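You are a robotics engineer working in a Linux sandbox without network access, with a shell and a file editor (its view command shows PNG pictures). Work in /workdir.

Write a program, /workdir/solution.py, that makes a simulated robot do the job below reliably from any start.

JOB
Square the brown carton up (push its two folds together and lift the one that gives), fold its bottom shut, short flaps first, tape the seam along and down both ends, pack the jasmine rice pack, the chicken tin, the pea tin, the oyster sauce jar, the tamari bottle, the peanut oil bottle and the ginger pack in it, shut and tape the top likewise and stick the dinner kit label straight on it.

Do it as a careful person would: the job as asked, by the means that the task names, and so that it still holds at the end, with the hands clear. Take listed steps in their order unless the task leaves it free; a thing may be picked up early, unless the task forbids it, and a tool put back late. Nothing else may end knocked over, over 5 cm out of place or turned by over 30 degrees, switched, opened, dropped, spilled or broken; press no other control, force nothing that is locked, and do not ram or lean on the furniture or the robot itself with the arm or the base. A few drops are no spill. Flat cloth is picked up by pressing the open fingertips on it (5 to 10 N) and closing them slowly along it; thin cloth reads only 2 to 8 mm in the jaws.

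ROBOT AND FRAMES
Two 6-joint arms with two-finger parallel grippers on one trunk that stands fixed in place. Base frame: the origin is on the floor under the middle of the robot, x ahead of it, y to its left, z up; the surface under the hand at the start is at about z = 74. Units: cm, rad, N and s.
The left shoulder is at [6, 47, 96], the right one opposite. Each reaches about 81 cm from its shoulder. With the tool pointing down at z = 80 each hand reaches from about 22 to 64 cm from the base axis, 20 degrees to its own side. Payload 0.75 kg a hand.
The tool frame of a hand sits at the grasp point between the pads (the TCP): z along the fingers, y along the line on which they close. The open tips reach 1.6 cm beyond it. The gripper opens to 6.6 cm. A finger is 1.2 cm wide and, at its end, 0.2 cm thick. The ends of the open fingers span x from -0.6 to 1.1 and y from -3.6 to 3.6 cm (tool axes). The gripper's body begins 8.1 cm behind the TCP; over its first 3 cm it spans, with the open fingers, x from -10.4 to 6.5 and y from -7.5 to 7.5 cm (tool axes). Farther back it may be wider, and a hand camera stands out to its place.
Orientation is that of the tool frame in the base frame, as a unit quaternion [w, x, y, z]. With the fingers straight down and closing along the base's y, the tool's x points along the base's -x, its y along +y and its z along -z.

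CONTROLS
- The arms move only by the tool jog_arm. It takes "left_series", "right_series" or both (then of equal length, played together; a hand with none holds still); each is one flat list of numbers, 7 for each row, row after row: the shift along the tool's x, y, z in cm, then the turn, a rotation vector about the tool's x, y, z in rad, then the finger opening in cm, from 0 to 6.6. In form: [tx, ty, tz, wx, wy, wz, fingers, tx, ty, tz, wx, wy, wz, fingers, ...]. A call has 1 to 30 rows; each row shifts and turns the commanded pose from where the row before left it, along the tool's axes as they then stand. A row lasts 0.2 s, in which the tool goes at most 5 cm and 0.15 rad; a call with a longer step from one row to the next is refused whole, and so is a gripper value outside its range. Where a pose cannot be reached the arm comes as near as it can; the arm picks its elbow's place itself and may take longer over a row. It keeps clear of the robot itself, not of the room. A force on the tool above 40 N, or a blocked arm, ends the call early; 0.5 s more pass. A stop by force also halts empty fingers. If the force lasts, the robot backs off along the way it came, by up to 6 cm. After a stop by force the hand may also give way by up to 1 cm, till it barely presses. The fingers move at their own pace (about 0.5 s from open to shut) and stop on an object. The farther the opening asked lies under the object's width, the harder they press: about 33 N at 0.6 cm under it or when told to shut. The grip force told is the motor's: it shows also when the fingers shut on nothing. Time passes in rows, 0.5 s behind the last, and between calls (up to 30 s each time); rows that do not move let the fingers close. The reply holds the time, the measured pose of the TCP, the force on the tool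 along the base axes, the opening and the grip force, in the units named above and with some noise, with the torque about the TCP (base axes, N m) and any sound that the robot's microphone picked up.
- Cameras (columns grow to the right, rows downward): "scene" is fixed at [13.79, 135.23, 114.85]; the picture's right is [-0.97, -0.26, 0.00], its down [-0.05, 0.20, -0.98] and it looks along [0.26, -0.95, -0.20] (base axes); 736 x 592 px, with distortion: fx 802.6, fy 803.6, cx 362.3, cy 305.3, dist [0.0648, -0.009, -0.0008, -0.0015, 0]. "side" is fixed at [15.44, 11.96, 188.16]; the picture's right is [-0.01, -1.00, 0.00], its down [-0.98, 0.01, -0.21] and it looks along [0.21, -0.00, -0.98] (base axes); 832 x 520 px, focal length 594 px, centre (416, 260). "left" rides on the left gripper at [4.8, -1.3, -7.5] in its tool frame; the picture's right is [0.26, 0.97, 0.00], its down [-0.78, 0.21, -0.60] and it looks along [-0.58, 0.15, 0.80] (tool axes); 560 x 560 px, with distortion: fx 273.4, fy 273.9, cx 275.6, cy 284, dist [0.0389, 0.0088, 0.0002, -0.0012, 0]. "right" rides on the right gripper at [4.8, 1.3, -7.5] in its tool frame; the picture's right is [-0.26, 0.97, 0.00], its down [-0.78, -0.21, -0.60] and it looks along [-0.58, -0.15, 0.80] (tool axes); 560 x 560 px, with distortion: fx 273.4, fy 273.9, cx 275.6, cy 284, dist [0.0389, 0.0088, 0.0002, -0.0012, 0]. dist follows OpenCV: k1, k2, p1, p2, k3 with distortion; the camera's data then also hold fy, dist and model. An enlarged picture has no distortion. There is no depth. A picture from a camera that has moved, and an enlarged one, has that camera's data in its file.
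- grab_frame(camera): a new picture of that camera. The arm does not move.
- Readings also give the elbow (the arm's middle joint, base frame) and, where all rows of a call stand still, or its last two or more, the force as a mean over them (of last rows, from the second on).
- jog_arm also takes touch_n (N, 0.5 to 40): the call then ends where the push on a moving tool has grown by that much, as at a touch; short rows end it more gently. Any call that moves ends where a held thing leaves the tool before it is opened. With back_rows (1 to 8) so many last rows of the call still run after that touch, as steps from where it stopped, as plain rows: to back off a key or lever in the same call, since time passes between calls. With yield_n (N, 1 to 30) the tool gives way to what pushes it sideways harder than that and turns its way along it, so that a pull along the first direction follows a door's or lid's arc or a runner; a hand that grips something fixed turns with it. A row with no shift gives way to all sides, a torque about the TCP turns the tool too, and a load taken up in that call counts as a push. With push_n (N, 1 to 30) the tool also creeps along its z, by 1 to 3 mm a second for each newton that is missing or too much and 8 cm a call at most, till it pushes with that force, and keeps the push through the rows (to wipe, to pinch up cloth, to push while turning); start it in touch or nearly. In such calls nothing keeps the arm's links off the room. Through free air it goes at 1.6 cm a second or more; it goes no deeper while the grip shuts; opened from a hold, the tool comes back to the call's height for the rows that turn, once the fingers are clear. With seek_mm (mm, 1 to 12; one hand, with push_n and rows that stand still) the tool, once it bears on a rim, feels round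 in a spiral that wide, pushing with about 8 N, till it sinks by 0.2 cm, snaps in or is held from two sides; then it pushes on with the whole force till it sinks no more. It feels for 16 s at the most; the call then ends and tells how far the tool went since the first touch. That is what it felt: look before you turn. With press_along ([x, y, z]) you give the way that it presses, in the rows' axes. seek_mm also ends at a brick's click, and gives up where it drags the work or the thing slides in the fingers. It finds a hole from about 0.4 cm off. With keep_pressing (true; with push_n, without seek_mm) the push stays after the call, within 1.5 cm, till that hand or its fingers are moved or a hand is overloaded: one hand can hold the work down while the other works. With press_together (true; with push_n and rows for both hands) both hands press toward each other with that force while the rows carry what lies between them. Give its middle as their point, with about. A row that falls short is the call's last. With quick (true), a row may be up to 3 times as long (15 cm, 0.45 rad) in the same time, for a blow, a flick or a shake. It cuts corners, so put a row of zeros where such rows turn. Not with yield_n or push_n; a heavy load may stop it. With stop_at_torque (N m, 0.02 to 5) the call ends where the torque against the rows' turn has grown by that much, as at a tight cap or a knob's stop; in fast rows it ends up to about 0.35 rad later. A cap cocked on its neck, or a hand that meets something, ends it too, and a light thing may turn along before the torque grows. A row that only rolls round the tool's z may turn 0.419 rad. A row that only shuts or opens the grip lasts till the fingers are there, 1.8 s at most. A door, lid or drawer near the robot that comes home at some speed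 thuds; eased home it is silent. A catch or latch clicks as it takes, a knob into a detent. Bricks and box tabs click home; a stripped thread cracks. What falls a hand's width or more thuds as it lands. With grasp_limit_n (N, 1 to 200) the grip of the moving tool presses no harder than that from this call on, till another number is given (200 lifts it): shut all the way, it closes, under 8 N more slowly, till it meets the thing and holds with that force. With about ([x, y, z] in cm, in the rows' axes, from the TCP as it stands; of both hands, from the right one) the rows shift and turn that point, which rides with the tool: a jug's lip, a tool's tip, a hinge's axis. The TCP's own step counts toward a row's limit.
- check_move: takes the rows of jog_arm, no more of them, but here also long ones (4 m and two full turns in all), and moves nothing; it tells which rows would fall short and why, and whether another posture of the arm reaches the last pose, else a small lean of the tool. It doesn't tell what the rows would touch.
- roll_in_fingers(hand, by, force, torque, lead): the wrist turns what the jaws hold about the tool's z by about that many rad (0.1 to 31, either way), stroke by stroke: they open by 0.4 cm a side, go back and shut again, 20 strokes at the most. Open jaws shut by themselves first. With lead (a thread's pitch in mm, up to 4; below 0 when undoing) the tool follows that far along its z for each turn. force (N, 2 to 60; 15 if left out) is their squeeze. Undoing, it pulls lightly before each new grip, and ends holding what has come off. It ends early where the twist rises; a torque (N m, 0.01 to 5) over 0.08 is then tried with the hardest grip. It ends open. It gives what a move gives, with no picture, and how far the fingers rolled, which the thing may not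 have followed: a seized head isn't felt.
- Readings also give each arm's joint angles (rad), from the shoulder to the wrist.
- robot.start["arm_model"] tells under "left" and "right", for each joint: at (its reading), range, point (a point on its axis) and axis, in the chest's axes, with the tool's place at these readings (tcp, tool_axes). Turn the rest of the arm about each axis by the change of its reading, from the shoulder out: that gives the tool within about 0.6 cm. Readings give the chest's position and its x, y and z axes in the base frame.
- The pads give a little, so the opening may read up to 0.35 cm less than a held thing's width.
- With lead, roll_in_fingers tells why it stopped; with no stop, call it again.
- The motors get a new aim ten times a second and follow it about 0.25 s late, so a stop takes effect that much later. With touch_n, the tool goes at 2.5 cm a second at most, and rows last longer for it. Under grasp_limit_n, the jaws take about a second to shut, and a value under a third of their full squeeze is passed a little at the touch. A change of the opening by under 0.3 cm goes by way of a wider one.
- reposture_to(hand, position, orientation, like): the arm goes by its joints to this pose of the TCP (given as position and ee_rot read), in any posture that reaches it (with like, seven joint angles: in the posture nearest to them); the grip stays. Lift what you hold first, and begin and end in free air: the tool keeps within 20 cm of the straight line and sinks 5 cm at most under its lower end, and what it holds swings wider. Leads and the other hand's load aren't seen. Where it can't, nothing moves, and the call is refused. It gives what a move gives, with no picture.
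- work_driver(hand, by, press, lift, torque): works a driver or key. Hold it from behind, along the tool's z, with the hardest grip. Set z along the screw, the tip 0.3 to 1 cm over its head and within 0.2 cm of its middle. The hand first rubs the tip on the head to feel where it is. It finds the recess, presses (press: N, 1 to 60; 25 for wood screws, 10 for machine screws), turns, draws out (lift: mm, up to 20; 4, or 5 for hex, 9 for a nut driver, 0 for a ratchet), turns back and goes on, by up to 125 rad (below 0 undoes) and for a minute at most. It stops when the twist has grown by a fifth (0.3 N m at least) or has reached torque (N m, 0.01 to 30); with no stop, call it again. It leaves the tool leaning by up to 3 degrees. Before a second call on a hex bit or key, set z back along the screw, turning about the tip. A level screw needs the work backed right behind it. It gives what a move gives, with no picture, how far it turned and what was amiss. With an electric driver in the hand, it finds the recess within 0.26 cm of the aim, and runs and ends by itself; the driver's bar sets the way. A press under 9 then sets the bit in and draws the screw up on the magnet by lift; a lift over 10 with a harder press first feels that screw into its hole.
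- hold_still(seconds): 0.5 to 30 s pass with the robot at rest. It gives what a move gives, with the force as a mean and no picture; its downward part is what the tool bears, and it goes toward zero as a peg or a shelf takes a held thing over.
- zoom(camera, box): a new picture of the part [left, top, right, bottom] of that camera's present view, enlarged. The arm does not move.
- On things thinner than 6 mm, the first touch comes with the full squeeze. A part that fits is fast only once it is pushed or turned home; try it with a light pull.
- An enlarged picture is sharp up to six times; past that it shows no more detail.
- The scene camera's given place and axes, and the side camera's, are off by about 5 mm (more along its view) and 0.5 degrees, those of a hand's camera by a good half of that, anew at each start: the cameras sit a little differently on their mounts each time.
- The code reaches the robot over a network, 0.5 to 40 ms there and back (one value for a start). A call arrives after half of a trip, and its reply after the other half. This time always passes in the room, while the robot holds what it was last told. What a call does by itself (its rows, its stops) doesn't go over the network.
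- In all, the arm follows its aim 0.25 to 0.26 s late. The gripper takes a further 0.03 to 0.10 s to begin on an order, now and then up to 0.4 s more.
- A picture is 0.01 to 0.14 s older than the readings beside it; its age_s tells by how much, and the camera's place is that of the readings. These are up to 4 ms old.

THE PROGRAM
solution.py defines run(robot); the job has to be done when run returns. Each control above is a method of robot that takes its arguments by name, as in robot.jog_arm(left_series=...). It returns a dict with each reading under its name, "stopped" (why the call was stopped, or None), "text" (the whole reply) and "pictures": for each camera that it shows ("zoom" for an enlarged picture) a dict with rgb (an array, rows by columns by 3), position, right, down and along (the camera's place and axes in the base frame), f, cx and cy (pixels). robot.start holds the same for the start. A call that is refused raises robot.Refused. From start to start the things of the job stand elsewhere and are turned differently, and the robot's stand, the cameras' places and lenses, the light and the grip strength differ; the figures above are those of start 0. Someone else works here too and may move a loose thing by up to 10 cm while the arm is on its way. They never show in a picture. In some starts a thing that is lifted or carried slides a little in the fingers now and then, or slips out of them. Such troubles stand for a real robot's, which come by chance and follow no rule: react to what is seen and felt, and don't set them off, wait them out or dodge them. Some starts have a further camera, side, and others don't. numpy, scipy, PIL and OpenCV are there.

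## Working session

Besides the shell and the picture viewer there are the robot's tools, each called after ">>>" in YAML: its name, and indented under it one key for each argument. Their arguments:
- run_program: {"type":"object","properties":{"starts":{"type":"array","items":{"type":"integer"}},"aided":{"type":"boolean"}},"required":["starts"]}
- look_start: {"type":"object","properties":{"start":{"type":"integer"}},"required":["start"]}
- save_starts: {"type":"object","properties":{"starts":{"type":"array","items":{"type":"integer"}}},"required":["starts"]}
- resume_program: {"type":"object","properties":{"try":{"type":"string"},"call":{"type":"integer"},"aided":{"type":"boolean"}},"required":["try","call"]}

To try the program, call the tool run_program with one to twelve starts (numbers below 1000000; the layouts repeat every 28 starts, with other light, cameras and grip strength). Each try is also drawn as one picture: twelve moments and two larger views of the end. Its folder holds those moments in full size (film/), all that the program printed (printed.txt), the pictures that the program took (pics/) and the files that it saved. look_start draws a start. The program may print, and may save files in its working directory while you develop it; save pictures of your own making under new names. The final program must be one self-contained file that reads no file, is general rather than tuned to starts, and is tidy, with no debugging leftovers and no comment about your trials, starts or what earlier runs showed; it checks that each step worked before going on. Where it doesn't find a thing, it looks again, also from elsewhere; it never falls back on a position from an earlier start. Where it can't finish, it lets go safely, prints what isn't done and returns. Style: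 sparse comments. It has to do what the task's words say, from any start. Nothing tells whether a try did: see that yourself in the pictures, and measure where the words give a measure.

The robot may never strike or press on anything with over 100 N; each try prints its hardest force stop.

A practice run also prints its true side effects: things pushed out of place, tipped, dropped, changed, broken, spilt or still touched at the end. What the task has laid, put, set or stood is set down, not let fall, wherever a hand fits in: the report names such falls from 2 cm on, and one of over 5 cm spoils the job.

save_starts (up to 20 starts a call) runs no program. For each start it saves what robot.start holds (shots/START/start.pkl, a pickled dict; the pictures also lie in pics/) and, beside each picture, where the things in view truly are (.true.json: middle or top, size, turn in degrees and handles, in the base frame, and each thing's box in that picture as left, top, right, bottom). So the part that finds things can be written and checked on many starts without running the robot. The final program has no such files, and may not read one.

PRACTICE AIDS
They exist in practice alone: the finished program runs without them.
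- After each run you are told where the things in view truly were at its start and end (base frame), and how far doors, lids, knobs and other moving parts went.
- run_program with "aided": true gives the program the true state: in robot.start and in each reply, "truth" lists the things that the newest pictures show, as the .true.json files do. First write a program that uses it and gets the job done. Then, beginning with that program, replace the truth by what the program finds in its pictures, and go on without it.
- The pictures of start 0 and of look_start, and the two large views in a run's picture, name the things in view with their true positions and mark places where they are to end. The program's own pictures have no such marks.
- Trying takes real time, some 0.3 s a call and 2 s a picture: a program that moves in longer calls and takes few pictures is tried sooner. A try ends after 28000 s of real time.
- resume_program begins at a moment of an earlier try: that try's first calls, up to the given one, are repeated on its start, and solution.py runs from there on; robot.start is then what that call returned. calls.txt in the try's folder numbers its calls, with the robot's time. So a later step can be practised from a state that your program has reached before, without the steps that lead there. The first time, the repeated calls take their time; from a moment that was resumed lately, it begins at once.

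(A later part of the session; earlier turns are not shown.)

```bash
cd /workdir && cat src/e_cell.py && cat src/i_run.py && cat dev/extra.py dev/hook.py
```

```text
# ---- Looking ----

# Likely sizes of the joints' offsets, of their give under weight and of the camera mount's errors.
ERROR_SPREAD = [1, 1, 1, 2, 2, 4] + [1e-3, 0.1, 0.2, 0.5, 0.5, 1e-3] + [0.3] * 6
OVERVIEW = (((40, 36, 120), (62, 34)), ((24, 38, 116), (34, 36)), ((30, 20, 118), (42, 14)), ((42, 22, 114), (64, 14)))
FOUND = 0.1


def gaze(arm, eye, target, camera):
    return pose(eye, aim(target - eye, camera) @ rot(0.25 * Y)) @ pose(-MOUNT[arm.side][:3, 3])


def step_at(profile):
    """The index at which a profile rises from low to high."""
    return np.argmin(np.cumsum(profile - np.mean(np.quantile(profile, (0.03, 0.8)))))


class Cell(Hands):
    """The robot with what it knows of the table."""

    def __init__(self, robot):
        super().__init__(robot)
        *self.groceries, self.gun, self.feeder = self.things = [Thing(name) for name in SHAPES]
        self.carton, self.unseen = None, [UNSEEN]
        self.front, self.edge = 18, 66
        self.bed = self.bottom_site = self.top_site = self.gun_rest = None

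    def loose(self, *without):
        return [part for thing in self.things + [self.carton] if thing and thing not in without for part in thing.parts()]

    def obstacles(self, arm):
        return super().obstacles(arm) + OUTSKIRTS + self.unseen + self.loose(arm.held)

    def picture(self, arm):
        self.wait(0.5)
        other = self.other(arm)
        data = self.robot.grab_frame(camera=arm.side)['pictures'][arm.side]
        return Picture(data, arm, arm_parts(other.side, other.q, other.gap))

    def viewpoints(self, arm, target, distances):
        for azimuth, tilt, roll, distance in itertools.product(range(0, 360, 30), (8, 25, 40, 55), range(10, 360, 45), distances):
            T = gaze(arm, target - distance * lean(tilt, heading(azimuth)), target, heading(roll))
            for q in postures(arm.side, T)[:1]:
                if ease(q) > 0.2 and q[4] > 0.35 and abs(q[3]) < 1.4 and abs(q[5]) < 2.2 and abs(q[0]) < 1.4:
                    yield q

    def look(self, arm, points, distances=(28, 36, 44), unlike=(), screen=(), facing=Z):
        """Takes a picture from where the points are well seen past a screen, and from a new side."""
        def merit(q):
            place = chain(arm.side, q)[0] @ MOUNT[arm.side]
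            eye, (x, y, z) = place[:3, 3], apply(inv(place), points).T
            seen = (np.abs(x) < 0.9 * z) & (np.abs(y + 0.4 * z) < 0.5 * z) & (cast(hiding, eye, unit(points - eye))[1] > norm(points - eye))
            novelty = min([0.6] + [norm(unit(eye - target) - unit(p.place[:3, 3] - target)) for p in unlike])
            return seen.mean() + novelty + min(0.6, unit(eye - target) @ facing) - 0.04 * np.abs(q - arm.q).sum() - 0.004 * norm(eye - target)

        target, obstacles = points.mean(0), self.obstacles(arm)
        hiding = self.other(arm).parts(self.other(arm).q) + list(screen)
        arm.grip = arm.grip if arm.held else OPEN
        for q in sorted(self.viewpoints(arm, target, distances), key=merit, reverse=True):
            if clearance(arm.parts(q), obstacles) > 3:
                arm.travel(q)
                return self.picture(arm)
        raise Trouble(f'the {arm.side} hand gets no view of {target.round()}')

    def overview(self, arm):
        pictures = []
        for eye, (x, y) in OVERVIEW:
            eye = vec(*eye) * (1, arm.sign, 1)
            arm.travel(arm.solve(gaze(arm, eye, vec(x, y * arm.sign, TABLE), SHOULDER[arm.side] - eye)))
            pictures.append(self.picture(arm))
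        arm.park()
        return pictures

    def tour(self, arm, target):
        """Pictures of a place from postures that differ as much as they can."""
        obstacles = self.obstacles(arm)
        options = np.array([q for q in self.viewpoints(arm, target, (36, 46)) if clearance(arm.parts(q), obstacles) > 3])
        require(len(options), f'the {arm.side} hand gets no view of the carton')
        chosen, pictures = [arm.q], []
        for _ in range(7):
            chosen.append(options[np.min([norm((options - q) * (2, 1.5, 1.5, 1, 1, 0.7)) for q in chosen], 0).argmax()])
        for q in sorted(chosen[1:], key=lambda q: q[5]):
            arm.travel(q)
            pictures.append(self.picture(arm))
        arm.park()
        return pictures

    def calibrate(self):
        """Finds the flat carton, and the arms' errors from the way it looks from many postures."""
        def errors(arm, values):
            return values[:18] if arm is self.left else values[18:36]

        pictures = self.overview(self.left) + self.overview(self.right)
        bed, _ = search(pictures, lambda T: [Part(T, (-13.5, -27, 0), (13.5, 11, 1), 'brown')], range(-48, 49, 12),
                        lambda points: (np.abs(points[:, 0] - 42) < 13) & (np.abs(points[:, 1]) < 31))
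        for arm in self.arms:
            pictures += self.tour(arm, apply(bed, (0, -8, 0)))
        values, support, _ = fit(pictures, lambda v: Carton.lying(*v[36:]).parts(), [0] * 36 + [*bed[:2, 3], bearing(bed[:3, 0])],
                                 2 * ERROR_SPREAD + [3, 3, 5], (16, 8, 4, 2, 1.2), lambda p, v: p.placed(errors(p.arm, v)))
        require(support > 0.6, 'the flat carton is not clearly seen')
        self.carton = Carton.lying(*values[36:])
        for arm in self.arms:
            arm.q = arm.q - arm.offset(arm.q) + arm.offset(arm.q, errors(arm, values))
            arm.errors = errors(arm, values)
        for picture in pictures:
            picture.place = picture.placed(picture.arm.errors)
        return pictures

    def find_edges(self, pictures):
        xs, ys = np.arange(17, 45, 0.5), np.arange(70, 15, -0.5)
        rows = np.array([[(x, y, TABLE) for y in range(-44, 30, 2)] for x in xs])
        columns = np.array([[(x, y, TABLE) for x in range(33, 70)] for y in ys])
        self.front, self.edge = (line[step_at(np.quantile(colour_map(pictures, grid, ['white'], 0), 0.7, 1))]
                                 for line, grid in ((xs, rows), (ys, columns)))

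    def locate(self, thing, pictures):
        def allowed(points):
            return (points[:, 0] > self.front) & (points[:, 1] < self.edge + 1)

        frame, quality = search(pictures, thing.shape, thing.yaws, allowed)
        for side in thing.sides if thing in self.groceries and thing.frame is not None else []:
            other, rating = search(pictures, lambda T: thing.shape(T @ side), thing.fallen_yaws, allowed)
            if 0.85 * rating > quality:
                frame, quality = other @ side, 0.85 * rating
        if quality > FOUND:
            thing.frame, thing.lost = frame, False
        return quality > FOUND

    def find(self, thing, arms, pictures=()):
        """Looks for a thing where it last was, then all over the table."""
        pictures = list(pictures)
        places = [vec(x, y, TABLE + 3) for y in (48, 25, 0, -25, -45) for x in (62, 38)][::1 if thing in self.groceries else -1]
        for place in ([] if thing.frame is None else 2 * [thing.frame[:3, 3] + 3 * Z]) + 2 * places:
            arm = min(arms, key=lambda arm: norm(SHOULDER[arm.side] - place))
            if norm(SHOULDER[arm.side] - place) < 85:
                around = place + [9 * heading(a) for a in range(0, 360, 60)]
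                pictures.append(self.look(arm, around, unlike=pictures, screen=self.carton.parts()))
                if len(pictures) > 1 and self.locate(thing, pictures):
                    return
        raise Trouble(f'the {thing.name} is not to be seen')

    def sight(self, thing, arm):
        """Checks a thing's place from where the hand is; returns how far off it was."""
        before = thing.frame
        frame, support = refine([self.picture(arm)], thing.shape, before, (12, 5, 2))
        if support < 0.27:
            self.find(thing, [arm])
            return np.inf
        thing.frame = frame
        return np.dot(apart(before, frame), (1, 0 if thing.round and not thing.fallen else 5))

    def measure(self, arm, corner=2, flaps=6):
        """Measures the carton anew, given how far its corners and upper flaps may have turned."""
        def changed(v):
            if abs(carton.frame[2, 2]) < 0.5:
                return Carton.lying(*carton.bed[:2, 3] + v[:2], carton.yaw - 90 + v[2], carton.corner + v[3])
            return Carton(shift(*v[:2], 0) @ carton.frame @ turn(Z, v[2]), carton.corner + v[3], carton.upper + v[4:], carton.lower)

        carton, pictures, guess = self.carton, [], np.zeros(8)
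        for _ in tries(3, 'the carton does not look as it should'):
            pictures.append(self.look(arm, changed(guess).outline(), (34, 42, 50), pictures))
            if len(pictures) > 1:
                shifts = [vec(x, y, a, *guess[3:]) for x in range(-12, 13, 2) for y in range(-12, 13, 2) for a in range(-30, 31, 10)]
                parts = [part.moved(inv(carton.frame)) for part in carton.parts()]
                guess = shifts[likeness(pictures, parts, [changed(v).frame for v in shifts], 300).argmax()]
            fits = [fit(pictures, lambda v: changed(v).parts(), guess - flatter * np.eye(8)[3], [2, 2, 6, corner] + 4 * [flaps], (14, 7, 3, 1.5))
                    for flatter in np.arange(0, 3.6 * corner, 14)]
            values, support, _ = max(fits, key=lambda result: result[1])
            if support > 0.5:
                carton.become(changed(values))
                return pictures

    def flaps_down(self, pictures, flaps, others):
        """Whether some upper flaps look more like lying level than like standing at other angles."""
        def evidence(k, angle):
            _, support, count = fit(pictures, lambda v: Carton(c.frame, c.corner, np.where(np.arange(4) == k, v, c.upper), c.lower).parts(),
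                                    [angle], [8], (8, 4, 2))
            return (support - 0.5) * count / len(pictures)

        def level():
            return all(evidence(k, angle) < evidence(k, 90) + (5, 11)[k % 2] for k in flaps for angle in others)

        c = self.carton
        if level():
            return True
        pictures.append(self.look(pictures[0].arm, c.outline(), (34, 42, 50), pictures))
        return level()


def survey(cell):
    for arm in cell.arms:
        arm.park()
    pictures = cell.calibrate()
    cell.find_edges(pictures)
    for thing in cell.things:
        if not cell.locate(thing, pictures):
            cell.find(thing, cell.arms, pictures)
    cell.unseen = []
    choose_sites(cell)
# ---- The job ----

def steps(cell):
    yield 'find everything', survey
    yield 'make room', lambda cell: make_room(cell, workroom(cell))
    yield 'lay the carton ready', slide_to_bed
    yield 'open the carton', open_up
    yield 'stand it up', stand_up
    yield 'square it', square
    yield 'fold the bottom', shut_bottom
    yield 'tape the bottom', tape
    yield 'make room for packing', lambda cell: make_room(cell, packing_room(cell))
    yield 'turn the carton over', turn_over
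    yield 'spread the top flaps', spread_flaps
    for thing in cell.groceries:
        yield f'pack the {thing.name}', lambda cell, thing=thing: pack(cell, thing)
    yield 'fold the top', shut_top
    yield 'tape the top', tape
    yield 'stick the label on', label


def let_go(cell):
    """Puts back what the hands hold and takes them clear."""
    for arm in cell.arms[::-1]:
        if arm.held is cell.gun:
            arm.slide(0, 0, 8, speed=8)
            return_gun(cell)
        elif arm.held in cell.groceries:
            arm.move(arm.within_reach(shift(0, 0, max(0, 97 - arm.goal[2, 3])) @ arm.goal), speed=10)
            place(arm, arm.source, 5)
        elif clearance(arm.parts(arm.q), cell.loose()) < 2:
            arm.carry()
            arm.fingers(arm.gap + 1)
            arm.move(arm.within_reach(shift(0, 0, 4) @ arm.goal @ shift(0, 0, -5)), speed=8)
        arm.park()


def gather(cell):
    """Finds what has slipped out of the fingers and stands up what has fallen over."""
    for thing in cell.things:
        if thing.lost:
            cell.unseen = [UNSEEN]
            cell.find(thing, cell.arms)
            cell.unseen = []
    for thing in cell.groceries:
        stand_again(cell, thing)


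def attempt(cell, step):
    for remaining in range(4, -1, -1):
        try:
            gather(cell)
            return step(cell)
        except (Trouble, cell.robot.Refused) as trouble:
            print(trouble)
            if not remaining or step in (stand_up, square, shut_bottom, tape, turn_over, spread_flaps, shut_top, label):
                raise
            let_go(cell)


def run(robot):
    cell = Cell(robot)
    pending = list(steps(cell))
    try:
        while pending:
            attempt(cell, pending[0][1])
            pending.pop(0)
    except (Trouble, robot.Refused) as trouble:
        print(f'Stopped because {trouble}. Not done:', ', '.join(name for name, _ in pending))
        with contextlib.suppress(Trouble, robot.Refused):
            let_go(cell)
@_wrap(None, 'peel_label')
def _(old, c, *a, **k):
    r = old(c, *a, **k); c.picture(c.right); snap('peeled', c.right.at[:3, 3] - 8 * Z, 20); return r
@_wrap(Cell, 'flaps_down')
def _(old, c, p, flaps, others):
    n = len(_ALL); r = old(c, p, flaps, others); e = [(f[1] - .5) * f[2] / len(p) for f in _ALL[n:]]; log('  flaps', R.n, r, [round(a - b) for a, b in zip(e[::2], e[1::2])], _state().split(' C(')[0]); return r


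# ======== development harness ========
import pickle, os, sys, time, traceback
np.set_printoptions(precision=1, suppress=True, linewidth=250)
_LOG = open('log.txt', 'w'); _CALLS = open('moves.txt', 'w')
def log(*a): print(*a, file=_LOG, flush=True); print(*a, file=_CALLS, flush=True)
def fmt(v): return '(' + ','.join('%.1f' % x for x in v) + ')'
class _Robot:
    def __init__(s, robot): s.r = robot; s.start = robot.start; s.Refused = robot.Refused; s.n = 0; s.truth = {}; s.now = {}; s.last = robot.start; s.see(robot.start)
    def see(s, r): s.now = {t['name']: t for t in r.get('truth') or []}; s.truth.update(s.now)
    def __getattr__(s, name):
        def call(**k):
            s.n += 1; r = getattr(s.r, name)(**k); s.see(r)
            if name in ('jog_arm', 'hold_still'): s.last = r
            if r['stopped']: log('   !!', s.n, r['stopped'])
            extra = {a: b for a, b in r.items() if a not in ('stopped', 'text', 'time', 'chest position', 'chest axes', 'pictures', 'truth', 'taken', 'stops so far') and 'stopped' not in a and not a.startswith(('left_', 'right_'))}
            extra = {a: b for a, b in extra.items() if 'joints allow' not in a}
            if extra and name != 'zoom': (log if set(extra) - {'heard'} or 'thud' in str(extra) else lambda *a: print(*a, file=_CALLS))('   --', s.n, extra)
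            return r
        return call
def _where(): return ' '.join(f'{f.name}:{f.lineno}' for f in traceback.extract_stack()[:-2] if f.filename == __file__ and f.lineno > _FIRST and f.lineno < _LAST and f.name not in ('run', '<lambda>', 'attempt'))
def _state():
    o = []
    for n, t in R.now.items():
        if 'now' in t and 'carton' in n: o.append('S=%.0f' % (180 - t['now'] if 'back' in n else t['now']) if 'wall' in n else ''.join(w[0] for w in n.split()[2:4]) + '=%.0f' % t['now'] if abs(t['now']) > 1.5 else '')
    t = R.now.get('brown carton')
    return ' '.join(sorted(set(o))) + (f" C{fmt(t['centre'])} y{t['yaw']:g} t{t['tilt']:g}" if t else '')
def _wrap(owner, name):
    def deco(f):
        old = getattr(owner, name) if owner else globals()[name]
        new = lambda *a, **k: f(old, *a, **k)
        setattr(owner, name, new) if owner else globals().__setitem__(name, new)
    return deco
@_wrap(Hands, 'play')
def _(old, c, tracks, *a, **k):
    try: return old(c, tracks, *a, **k)
    finally:
        print(R.n, R.last['time'], _where(), *[f"| {a.side[0]} {fmt(a.at[:3,3])} e{fmt(a.lag)} F{np.round(R.last[a.side+'_contact_force']).astype(int).tolist()} g{a.gap}{_feel(a)}" for a in tracks], _state(), file=_CALLS, flush=True)
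        for a, t in tracks.items():
            if np.abs(t[-1] - a.reading).max() > 1.5 and not R.last['stopped']: log('   branch', R.n, t[-1], a.reading)
class _P(pickle.Pickler):
    def persistent_id(s, o): return o.__name__ if isinstance(o, type) and globals().get(o.__name__) is o else 'R' if o is R else None
class _U(pickle.Unpickler):
    def persistent_load(s, n): return globals()[n]
def _dump(name, o): _P(open(name + '.pk', 'wb')).dump(o)
def _pstate(p): return {**vars(p), 'rgb': cv2.imencode('.jpg', p.rgb[..., ::-1], [1, 97])[1], 'clear': cv2.imencode('.png', p.clear)[1]}
def _pset(p, d): vars(p).update(d, rgb=np.ascontiguousarray(cv2.imdecode(d['rgb'], 1)[..., ::-1]), clear=cv2.imdecode(d['clear'], 0))
Picture.__getstate__, Picture.__setstate__ = _pstate, _pset
_SEEN = []; _FITS = []; _ALL = []
@_wrap(Cell, 'picture')
def _(old, c, *a, **k):
    p = old(c, *a, **k); p.n = R.n; p.truth = dict(R.now); p.where = _where(); _SEEN[:] = [p]; _dump(f'p{R.n:04d}', p); return p
@_wrap(None, 'fit')
def _(old, *a, **k):
    r = old(*a, **k); _FITS[:] = [r]; _ALL.append(r); return r
_Q = [0]
@_wrap(None, 'refine')
def _(old, *a, **k):
    r = old(*a, **k); _Q[0] = r[1]; return r
def _draw(name, parts):
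    p = _SEEN[0]; im = p.rgb[..., ::-1].copy()
    for u in Outline(p, parts, 2).pixels: cv2.circle(im, tuple(np.rint(u).astype(int).tolist()), 1, (0, 255, 0), -1)
    cv2.putText(im, f'{START} {R.n} {name}', (5, 25), 0, .8, (0, 255, 255), 2); cv2.imwrite(f'v_{R.n:04d}_{name}.jpg', im)
def _off(th):
    n = {'tape gun': 'red tape gun', 'label feeder': 'dinner kit label'}.get(th.name, th.name); t = R.truth.get(n)
    if not t or th.frame is None: return f'{th.name[:4]} ?'
    c = th.frame @ shift(0, 0, 0 if 'label' in n else 2.9 if 'gun' in n else th.height / 2)
    return f"{th.name[:4]}{fmt(c[:2,3]-t['centre'][:2])}" + ('' if th.round else '%.0f' % wrap(bearing(th.frame[:3, 0]) - t['yaw'] - 90 * ('label' in n), 180)) + (f" TILT{t['tilt']}" if t['tilt'] > 3 else '')
def _coff(c):
    t = R.now.get('brown carton')
    return f"at{fmt(c.carton.frame[:2,3])} y{c.carton.yaw:.0f} S{c.carton.corner:.0f} {c.carton.upper.round().astype(int).tolist()} " + (f"err{fmt(c.carton.wall(LEFT)[:3,3]-t['centre'])}{wrap(c.carton.yaw-t['yaw'],180):.0f}" if t else '')
@_wrap(Cell, 'measure')
def _(old, c, *a, **k):
    try: return old(c, *a, **k)
    finally: log('  measure', R.n, 'sup %.2f/%d' % _FITS[0][1:] if _FITS else '', _coff(c), '|', _state().split(' C(')[0]); _SEEN and _draw('carton', c.carton.parts())
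@_wrap(Cell, 'sight')
def _(old, c, th, *a, **k):
    r = old(c, th, *a, **k); (log if r > 1 else lambda *a: print(*a, file=_CALLS))('  sight', R.n, 'q%.2f moved %.1f' % (_Q[0], r), _off(th)); _draw(th.name[:4].strip(), th.parts()); return r
@_wrap(Cell, 'calibrate')
def _(old, c):
    try: return old(c)
    finally: log('  calibrate sup %.2f' % _FITS[0][1], fmt(c.left.errors[:6]), fmt(c.right.errors[:6]), c.carton and _coff(c))
@_wrap(None, 'gauge_gun')
def _(old, c, *a, **k):
    try: return old(c, *a, **k)
    finally:
        _draw('gun', tape_shape(c.right.at @ c.right.hold) + c.carton.parts()); H = c.right.hold @ GUN_GRASP; log('  gun', R.n, fmt(H[:3, 3]), fmt(np.degrees(rotvec(H[:3, :3]))), 'sup %.2f' % _FITS[0][1], _feel(c.right))
@_wrap(None, 'place')
def _(old, *a, **k):
    th = next(x for x in a if isinstance(x, Arm)).held; r = old(*a, **k); log('  placed', R.n, fmt(th.frame[:2, 3]), _off(th)); return r
@_wrap(None, 'let_go')
def _(old, c, *a, **k):
    e = sys.exc_info()[1]; e and log('  RETRY', R.n, str(e)[:90], [(x.name, x.lineno) for x in traceback.extract_tb(e.__traceback__) if _FIRST < x.lineno < _LAST][1:]); e and snap('retry', (42, 10, 85), 35); return old(c, *a, **k)
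@_wrap(None, 'tape_shares')
def _(old, c, *a, **k):
    r = old(c, *a, **k); log('  tape', R.n, np.round(r, 2).tolist()); return r
@_wrap(None, 'label')
def _(old, c, *a, **k):
    try: return old(c, *a, **k)
    finally: t = R.truth.get('dinner kit label'); log('  label', [(fmt(f[0]), round(f[1], 2)) for f in _ALL[-3:]], t and (fmt(apply(inv(c.carton.top), t['centre'])), t['yaw'], t['tilt']), c.carton.yaw, _state())
def _roller(a):
    t, b = R.now.get('red tape gun'), R.now.get('brown carton'); G = a.at @ a.hold; c = a.hands.carton
    if not t or not b: return ''
    u, v = unit(apply(G, (0, 0, 2.9)) - apply(G, (-9.35, -1.7, 2.9))), unit(np.array(t['centre']) - t['handles'][0]); Q = rot(np.cross(u, v)) @ G[:3, :3]
    yaw = c.yaw + wrap(b['yaw'] - c.yaw, 180); side = np.sign(apply(inv(c.frame), b['centre'])[1]); T = spot(*b['centre'], yaw) @ shift(-8 * side * cos(c.corner), -8.16 * side, 5.6)
    return 'T' + fmt(apply(inv(T), t['centre'] + Q @ (14.1, -5, 0))) + 't%d' % t['tilt']
def _feel(a):
    c = a.hands
    return (' R' + fmt(apply(inv(c.carton.top), (a.at @ a.hold @ ROLLER)[:3, 3])) + _roller(a) if a.held is c.gun else '') + _feel2(a)
def _feel2(a):
    if not a.push.any(): return ''
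    J = jacobian(a.side, a.reading); n = unit(a.push); j = (J.T @ np.r_[n, np.cross(a.at[:3, :3] @ a.point, n)] / 100 * GIVE / DRAG)
    d = (a.q - a.offset(a.q) - a.reading + a.trim + 0 * DRAG * a.drag) / DRAG
    return ' P%.0f%+.1f' % (norm(a.push), j @ d / (j @ j))
def snap(name, at=None, size=22, cam='scene'):
    p = R.r.start['pictures'].get(cam) or _CAMS[cam]; d = np.array(at) - p['position']; z = d @ p['along']; u = p['cx'] + p['f'] * (d @ p['right']) / z; v = p['cy'] + p['f'] * (d @ p['down']) / z; s = p['f'] * size / z; H, W = p['rgb'].shape[:2]
    im = R.zoom(camera=cam, box=[max(0, u - s), max(0, v - s * H / W), min(W, u + s), min(H, v + s * H / W)])['pictures']['zoom']['rgb'][..., ::-1].copy()
    cv2.putText(im, f'{START} {R.n} {name}', (5, 25), 0, .8, (0, 255, 255), 2); cv2.imwrite(f'v_{R.n:04d}_{name}.jpg', im)
START = int(os.getcwd().split('start')[-1]) if 'start' in os.getcwd() else -1
def run(robot):
    global R, _CAMS
    R = _Robot(robot); first = 0; t0 = time.time(); _CAMS = robot.start.get('pictures')
    if robot.start['time'] > 0: first, R.n, R.truth, _CAMS, cell = _U(open(f'/workdir/runs/{RESUME[START]}.pk', 'rb')).load()
    else: cell = Cell(R)
    for o, fresh in zip([cell, *cell.arms], (lambda c: [c, *c.arms])(Cell(R))): vars(o).update({k: v for k, v in vars(fresh).items() if k not in vars(o)})
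    for k, (name, step) in list(enumerate(steps(cell)))[first:STOP]:
        try: attempt(cell, step)
        except Exception as e:
            log('FAIL', k, name, repr(e), [(x.name, x.lineno) for x in traceback.extract_tb(e.__traceback__) if x.lineno < _LAST][-5:]); snap('fail', (42, 0, 85), 35); return
        cell.wait(.5); _dump(f'm{k+1}', (k + 1, R.n, R.truth, _CAMS, cell)); log(f'# m{k+1} call {R.n} t {R.last["time"]:.0f} real {time.time()-t0:.0f} {name}')
        if k == 0:
            log('  front', cell.front, 'edge', cell.edge, *map(_off, cell.things))
            pickle.dump({'edge': cell.edge, 'front': cell.front, **{t.name: t.frame for t in cell.things}}, open(f'/workdir/data/lay{START%28}.pkl', 'wb'))
    log('DONE')
```

```bash
cd /workdir && cat src/g_carton.py
```

```text
# ---- The carton ----

INVERTED, UPRIGHT = TABLE + 13.6, TABLE + 5.8
SPREAD = -69


def on_flap(carton, k, angle, point, along, camera):
    """The tool pose with the tips at a point of a flap; the directions are the carton's."""
    R = carton.frame[:3, :3]
    return tip(apply(carton.flap(k, angle), point), R @ along, R @ camera)


def on_bed(start, end, share, s, height=0):
    """A fingertip on the flat carton, a share of its way from one spot to another."""
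    point = apply(blend(start, end, share), (np.clip(40 - (start + end)[0, 3] / 2, -4, 2), 14.5 * s - 7.5, 1 - 0.2 * s + height))
    outward = (point - SHOULDER[SIDES[s < 0]]) * (1, 1, 0)
    return tip(point, lean(np.clip(2 * norm(outward) - 102, 10, 40), outward), -outward)


def on_fold(bed, s, angle, press=0.0, lift=0.0):
    """An edge of the closed tips pressing into the left or right fold of a lying carton that is open by an angle."""
    late = np.interp(angle, (50, 90), (0, 1))
    bed = bed @ shift(0, -4 * late, 0)
    if s > 0:
        return bed @ tip((0, 11 - press, 0.22 + 0.3 * late + lift), lean(34 + 10 * late, -Y), -X) @ shift(0, 0.2, 0)
    point = (0, press - 11 - 16 * cos(angle), 0.43 + 16 * sin(angle) + lift)
    return bed @ tip(point, lean(23 + late * np.interp(bed[1, 3], (6, 17), (-15, 7)), Y), Y) @ shift(-0.55, 0, 0)


def pinch(carton, k, off=0.0):
    return carton.flap(k, carton.upper[k]) @ tip((off, -2 if k == FAR else -2.8, 6.05), lean(45, Y), Y if k == FAR else -Y)


def sheared(cell, corner):
    """The inverted carton on the spot where its corners are bent."""
    far = spot(48, np.clip(0.4 * cell.bed[1, 3] - 5, -7, 0.5) + (90 - corner) / 9, INVERTED + 0.5, 0)
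    return Carton(far @ inv(Carton(np.eye(4), corner).wall(FAR)), corner)


def clamp(frame, s, grip, slope, gap):
    """Open tips against a long wall, toward the upper flaps' side by a slope."""
    camera, twist = grip
    point = shift(0, s * (8.35 + gap + 0.55 * abs(sin(slope))), -3)
    return frame @ point @ turn(Y, twist) @ tip(0, vec(0, -s * cos(slope), -sin(slope)), camera * Z)


def choose_sites(cell):
    def room(bed):
        return min(2, clearance(Carton.lying(*bed[:2, 3], 0).parts() + hand_parts(on_fold(bed, -1, 0, -2), 0), tools))

    tools = cell.gun.parts() + cell.feeder.parts()
    cell.bed = max((spot(46, y, TABLE, 0) for y in range(-8, 19)), key=room)
    x = np.clip(cell.front + 7, 37, 38)
    cell.bottom_site, cell.top_site = spot(x, -1, INVERTED, -36), spot(x, -1, UPRIGHT, -34)


def workroom(cell):
    """What the carton and the left hand will sweep until the bottom is shut."""
    beds = [blend(cell.carton.bed, cell.bed, t) for t in np.linspace(0, 1, 5)]
    frames = [blend(sheared(cell, 90).frame, cell.bottom_site, t) for t in (0.5, 1)]
    parts = [Part(bed, (-15, -28.5, 0), (15, 12.5, 9)) for bed in beds] + [Part(T, (-13, -10, -14), (13, 10, 0)) for T in frames]
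    parts += [part for corner in range(40, 141, 20) for part in sheared(cell, corner).parts()]
    hands = [on_bed(cell.carton.bed, cell.bed, share, 1) for share in np.linspace(0, 1, 5)]
    hands += [on_fold(cell.bed, 1, angle, press) for angle, press in ((0, -1.7), (90, -1.2))]
    return parts + [part for T in hands for part in hand_parts(T, 0)]


def packing_room(cell):
    hands = [clamp(cell.top_site @ turn(Y, 180), 1, (camera, 0), -42, gap) for camera in (-1, 1) for gap in (-1, 4)]
    parts = [Part(cell.top_site, (-x, -y, -6), (x, y, 6)) for x, y in ((20, 9), (12, 17))]
    return parts + [part for T in hands for part in hand_parts(T, 0)]


def make_room(cell, needed):
    """Clears what is needed now, and as far as it can leaves the groceries ready for packing."""
    def stow(thing):
        return clearance(thing.parts(), needed) < -0.5 and set_aside(cell, cell.left, thing, needed)

    needed, later = ([Part(part.frame, -part.half - 1, part.half + 1, None, part.curved) for part in parts]
                     for parts in (needed, packing_room(cell)))
    carton, waiting = Carton(cell.top_site, 90, [SPREAD] * 4, 90), cell.groceries
    for _ in range(12):
        left = [thing for thing in waiting if not make_handy(cell, thing, carton, needed + later)]
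        if len(left) == len(waiting) and not any(stow(thing) or hand_over(cell, thing) for thing in left):
            break
        waiting = left
    require(all(clearance(thing.parts(), needed) > -1.5 for thing in waiting), 'there is no room for the carton')


def slide_to_bed(cell):
    for count in tries(5, 'the flat carton does not slide'):
        cell.measure(cell.right, 0.5)
        ends = cell.carton.bed, cell.bed
        if np.dot(apart(*ends), (1, 20)) < 2 + 0.4 * count:
            return
        for arm in cell.arms:
            arm.grip = 0
            arm.reach(on_bed(*ends, 0, arm.sign, 3), on_bed(*ends, 1, arm.sign))
        cell.both(lambda s: [on_bed(*ends, 0, s)], 4, lambda s: -3 * Z)
        cell.both(lambda s: [on_bed(*ends, share, s) for share in np.linspace(0, 1, 6)], 7, lambda s: -4 * Z)
        cell.both(lambda s: [on_bed(*ends, 1, s, 5)], 10)
        cell.carton.become(Carton.lying(*cell.bed[:2, 3], 0))
        cell.left.park()


def open_up(cell):
    """Pushes the two folds together and lifts the one that gives."""
    def squeeze(force, *angles):
        diagonal = unit((0, 22 + 16 * cos(angles[-1]), -16 * sin(angles[-1])))
        cell.both(lambda s: [on_fold(beds[s], s, max(a, ajar)) for a in angles], 4, lambda s: force * (diagonal if s < 0 else -Y))

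    ajar = cell.carton.corner - 3 if cell.carton.corner > 7 else 0
    bed = cell.carton.bed @ shift(0, 1.2, 0)
    for arm in cell.arms:
        arm.grip = 0
        arm.reach(on_fold(cell.carton.bed, arm.sign, ajar, -1.2, 4), on_fold(bed, arm.sign, ajar), on_fold(bed, arm.sign, 90))
    cell.both(lambda s: [on_fold(cell.carton.bed, s, ajar, -1.2)], 4, lambda s: -1.5 * Z)
    beds = {arm.sign: pose(arm.lag * (1, arm.sign > 0, 1)) @ bed for arm in cell.arms}
    cell.right.move(*[on_fold(beds[-1], -1, max(1.2, ajar), press) for press in (-2.2, 0)], speed=3)
    for force, *angles in ((8, 0.4), (20, 8), (20, 16), (8, 25, 35), (6, 50))[3 * (ajar > 8):]:
        squeeze(force, *angles)
    if (cell.left.lag - cell.right.lag) @ bed[:3, 1] < 2.3:
        squeeze(4, 65, 80, 90)
        cell.right.move(*[on_fold(bed, -1, 90, press, lift) for press, lift in ((-3, 0), (-11, 2), (-19, 6))])
        cell.carton.become(Carton.lying(*apply(bed, -4 * Y)[:2], bearing(bed[:3, 0]), 30))
    else:
        squeeze(8, 35, 20, 2)
        cell.right.move(on_fold(bed, -1, 2, -2), on_fold(bed, -1, 2, -2, 8), speed=6)
    cell.left.move(on_fold(beds[1], 1, 50, -0.5, 0.3), speed=4)
    cell.left.slide(0, 0, 12)
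    cell.left.park()
    cell.measure(cell.right, 8)
    require(cell.carton.corner > 23, 'the carton did not open')


def take_flap(cell, arm, way, *later):
    """Pinches a flap; a function gives the poses and openings on the way there, from the carton as last measured."""
    for _ in tries(3, 'the fingers miss the flap'):
        poses, gaps = zip(*way())
        arm.grip = gaps[0]
        arm.reach(*poses, *later)
        for T, gap in zip(poses[1:], gaps[1:]):
            arm.grip = gap
            arm.move(T, speed=6)
        if arm.clasp(0.3):
            return
        arm.fingers(2.5)
        arm.move(*poses[::-1], speed=8)
        cell.measure(arm, 8)


def stand_up(cell):
    """Takes the carton by a short bottom flap and stands it on its top flaps."""
    def way():
        T = pinch(carton, FAR)
        return [(shift(0, 0, 5) @ T @ shift(-2, 0, -6.3), 4.5), (T @ shift(-2, 0, -6.3), 4.5), (T, 4.5)]

    carton, arm, end = cell.carton, cell.right, sheared(cell, 46)
    take_flap(cell, arm, way, shift(0, 0, 14) @ pinch(carton, FAR))
    arm.carry(carton)
    arm.slide(0, 0, 14)
    arm.reach(shift(0, 0, 5) @ pinch(end, FAR), pinch(end, FAR), pinch(Carton(cell.bottom_site), FAR))
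    arm.move(pinch(end, FAR), speed=6)
    arm.carry()
    carton.become(end)
    cell.measure(cell.left, 8)


def square(cell):
    """Bends the corners past square, so that they stay square, and carries the carton to where it is closed."""
    def bring(*cartons, speed=12, lift=1.3):
        cell.both(lambda s: [shift(0, 0, lift) @ pinch(carton, 1 + s) for carton in cartons], speed)

    def way():
        return [(pinch(cell.carton, NEAR, off) @ shift(0, 0, -back), gap)
                for off, back, gap in ((0.5, 7, 3.4), (0.5, 1.2, 3.4), (0, 1.2, 1.4), (0, 0, 1.4))]

    arm, site, corner = cell.left, cell.bottom_site, 90
    take_flap(cell, arm, way, *[pinch(sheared(cell, a), NEAR) for a in (46, 90, 150)], pinch(Carton(site), NEAR))
    bring(*[sheared(cell, a) for a in np.linspace(cell.carton.corner, 152, 14)])
    cell.wait(2)
    bring(*[sheared(cell, a) for a in np.linspace(152, 90, 9)])
    bring(*[Carton(blend(sheared(cell, 90).frame, shift(0, 0, 0.5) @ site, t)) for t in np.linspace(0, 1, 6)], speed=8)
    for _ in tries(4, 'the carton does not stay square'):
        cell.carton.become(Carton(site))
        bring(Carton(site, corner), speed=4, lift=0)
        arm.fingers(4.5)
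        arm.back(7)
        cell.measure(arm, 5)
        if abs(cell.carton.corner - 90) < 3.6:
            return
        corner += 90 - cell.carton.corner
        take_flap(cell, arm, way)


def fold_short_flap(cell, arm):
    """Bends a short flap far into the carton, so that it stays level."""
    def pushing(*steps):
        return [crease @ tip((-inward, 3 + drift * (z < 5), z), lean(tilt, Y), -Y) for inward, z, tilt in steps]

    crease = cell.carton.flap(1 + arm.sign, 0)
    for drift in (0, 1, -1):
        way = pushing((-2, 10, 40), (-2, 6.5, 35), (1, 6.5, 35), (4, 4, 30), (4.5, 0, 25), (3.5, -3.3, 20), (1.85 + 0.35 * arm.sign, -4, 20))
        arm.grip = 0
        arm.reach(*way)
        arm.move(*way, speed=7)
        jammed = arm.lag[2] > 2.5
        cell.wait(0.5 if jammed else 10)
        arm.move(*pushing((4, -2, 20), (5, 4, 30), (5, 10, 40))[int(jammed):], speed=10)
        if not jammed:
            break
    cell.carton.upper[1 + arm.sign] = 88


def straddle_seam(cell):
    way = [cell.carton.top @ tip((-6, y, z), lean(40, X), -X) for y, z in ((2.5, 9.5), (2, 6), (1, 3), (0, 0.3))]
    cell.left.grip = OPEN
    cell.left.reach(*way)
    cell.left.move(*way, speed=8)
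    cell.left.move(way[-1], push=-9 * Z)


def hold_seam(cell):
    """The left hand leaves its long flap and comes down on both, which frees the right hand; False if one gets away."""
    arm = cell.left
    arm.move(shift(0, 0, 3) @ arm.goal, shift(1, 5, 10) @ arm.goal)
    cell.carton.upper[:] = 90, 50, 90, 90
    straddle_seam(cell)
    cell.carton.upper[:] = 90
    cell.right.move(shift(0, 0, 3) @ cell.right.goal, shift(-2, -10, 8) @ cell.right.goal)
    if cell.flaps_down(cell.measure(cell.right, 3, 1), (LEFT, RIGHT), (SPREAD, 30, 50)):
        return True
    arm.slide(0, 0, 12, speed=8)
    cell.carton.upper[1::2] = 30
    return False


def shut_bottom(cell):
    def folding(s, angle, off=0.5, x=-2.5):
        return on_flap(carton, 2 - s, angle, (off, -s * x, 6 - angle / 90), lean(46 - angle / 15, -s * Y), -Y)

    def steadying():
        T = on_flap(carton, LEFT, carton.upper[LEFT], (0, 5, 6.4), lean(20, X), X)
        return [(T @ shift(0, 0, -4), 4.5), (T, 4.5)]

    carton, left, right = cell.carton, cell.left, cell.right
    fold_short_flap(cell, left)
    for count in tries(3, 'a short flap stands up again'):
        take_flap(cell, left, steadying)
        if not count:
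            right.fingers(4)
            right.back(6)
        fold_short_flap(cell, right)
        left.fingers(4)
        left.back(4)
        left.park()
        if cell.flaps_down(cell.measure(right, 2, 10), (FAR, NEAR), (10, 35, 55)) and carton.upper[FAR] > 83 - 4 * count:
            break
        right.park()
    for _ in tries(3, 'the long flaps do not stay down'):
        for arm in cell.arms:
            arm.grip = OPEN
            arm.reach(shift(0, 0, 1) @ folding(arm.sign, 0, 4), folding(arm.sign, 0), folding(arm.sign, 91))
        cell.both(lambda s: [folding(s, 0, 2.5)])
        cell.both(lambda s: [folding(s, angle) for angle in range(0, 86 + 7 * s, 13)], 6)
        left.move(left.goal, push=-4 * Z)
        right.move(folding(-1, 78, x=5), folding(-1, 91, x=5), speed=6)
        if hold_seam(cell):
            return


def turn_over(cell):
    def way(s, grip, direction):
        begin = [shift(0, 0, z) @ clamp(start, s, grip, slope, gap) for z, slope, gap in ((6, 42, 4), (0, 42, 2), (0, 42, -1), (9, 35, -1))]
        end = [shift(0, 0, z) @ clamp(cell.top_site @ turn(Y, 180), s, grip, -slope, gap)
               for z, slope, gap in ((11, 35, -1), (3, 41, -0.8), (0.3, 42, -0.4), (0.3, 42, 2.5), (8, 42, 5))]
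        return begin + [clamp(spot(41, -1, 97, -5) @ turn(Y, direction * a), s, grip, 0, -1) for a in range(0, 181, 20)] + end

    def best(arm, direction):
        ways = [way(arm.sign, (camera, twist), direction) for twist in (0, -8, 8) for camera in (1, -1)]
        return max(((min(0.15, arm.entry(w)[0]), w) for w in ways), key=lambda r: r[0])

    def follow(first, last, speed):
        cell.move({arm: plan[arm][1][first:last] for arm in cell.arms}, speed)

    start = cell.carton.frame
    plan = max(({arm: best(arm, direction) for arm in cell.arms} for direction in (1, -1)), key=lambda p: min(r[0] for r in p.values()))
    for arm in cell.arms:
        arm.grip = OPEN
        arm.reach(*plan[arm][1])
    for leg in ((1, 2, 18), (2, 3, 4), (3, 4, 8), (4, 15, 18)):
        follow(*leg)
    with contextlib.suppress(Trouble):
        follow(15, 17, 6)
    follow(17, 18, 5)
    follow(18, 19, 18)
    cell.carton.become(Carton(cell.top_site, 180 - cell.carton.corner, lower=90))
    cell.right.park()
    cell.measure(cell.left)


def spread_flaps(cell):
    """Bends the top flaps outward, out of the hand's way."""
    def long(s, angle, off):
        return on_flap(carton, 2 - s, angle, (off, 0, 6), lean(20 + angle / 20, 0.6 * X - s * Y), -X)

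    def short(s, angle, off):
        return on_flap(carton, 1 + s, angle, (off, 0, 6), lean(20, 0.3 * X - s * Y), -X)

    carton = cell.carton
    for arm in cell.arms:
        arm.grip = 0
        arm.reach(shift(0, 0, 5) @ long(arm.sign, 0, -2), long(arm.sign, -120, 0), short(arm.sign, -120, 0))
    for inside in (long, short):
        cell.both(lambda s: [inside(s, 0, -2)] + [inside(s, -a, -0.6) for a in range(0, 121, 15)], 8)
        cell.wait(8)
        cell.both(lambda s: [inside(s, -a, -1.5) for a in (90, 60, 30, 0)], 10)
    carton.upper[:] = SPREAD


def shut_top(cell):
    def short(s, angle, off, r, side=0):
        toward = -s * Y + s * X * np.interp(angle, (0, 50, 75), (0.45, 0.3, 0))
        return on_flap(carton, 1 + s, angle, (off, side, r), lean(np.interp(angle, (-50, 25), (42, 32)), toward), toward)

    def wedge(x, z):
        return carton.top @ tip((x, 4, z), lean(35, -Y), -Y)

    def fold_short():
        """Lifts and folds both short flaps; the open left hand then keeps them down, a finger on each."""
        lift = ((-70, 2.6, 9.5), (-70, 2.7, 7.4), (-50, 2.6, 6.3), (-25, 1.5, 5.8), (0, 0.7, 6), (25, 0.6, 6), (50, 0.5, 6), (75, 0.3, 6), (92, 0.2, 6))
        for arm in cell.arms:
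            arm.grip = 0
            arm.reach(shift(0, 0, 3) @ short(arm.sign, *lift[0]), *[short(arm.sign, *step) for step in lift])
        cell.both(lambda s: [short(s, *step) for step in lift], 8)
        left.move(wedge(-8, 8))
        left.fingers(OPEN)
        cell.move({left: [wedge(*xz) for xz in ((-7.5, 6.5), (-4, 5.5), (-1.5, 2.5), (-0.8, 1.2), (0, 0.3), (0, -1.6))],
                   right: [short(-1, 100, 0.2, 5.5, -4)]}, 6)
        right.move(short(-1, 90, 6, 6, -6), short(-1, 90, 9, 6, -16))
        carton.upper[::2] = 95

    def fold_long(arm):
        toward = arm.sign * (0.25 * X - Y)
        way = [on_flap(carton, 2 - arm.sign, angle, (off, 3, r), lean(tilt, toward), toward) for angle, off, r, tilt in (
            (-70, 2.4, 10, 55), (-70, 2.2, 7.1, 55), (-50, 1.6, 6.2, 55), (-25, 0.8, 6, 50), (0, 0.5, 6, 45), (25, 0.5, 6, 40),
            (50, 0.5, 6, 40), (75, 0.3, 5.5, 40), (90, -0.4, 5, 40))]
        arm.grip = 0
        arm.reach(shift(0, 0, 6) @ way[0], *way)
        arm.move(*way, speed=8)
        carton.upper[2 - arm.sign] = 90

    carton, left, right = cell.carton, cell.left, cell.right
    cell.measure(left, 1, 8)
    for _ in tries(3, 'the short flaps do not stay down'):
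        fold_short()
        if cell.flaps_down(cell.measure(right, 1, 4), (FAR, NEAR), (SPREAD, -40, 0, 30)):
            break
        left.move(wedge(0, 11))
        carton.upper[::2] = 0
    for _ in tries(3, 'the long flaps do not stay down'):
        fold_long(right)
        left.slide(0, 0, 8.6)
        fold_long(left)
        if hold_seam(cell):
            return
        left.park()
```

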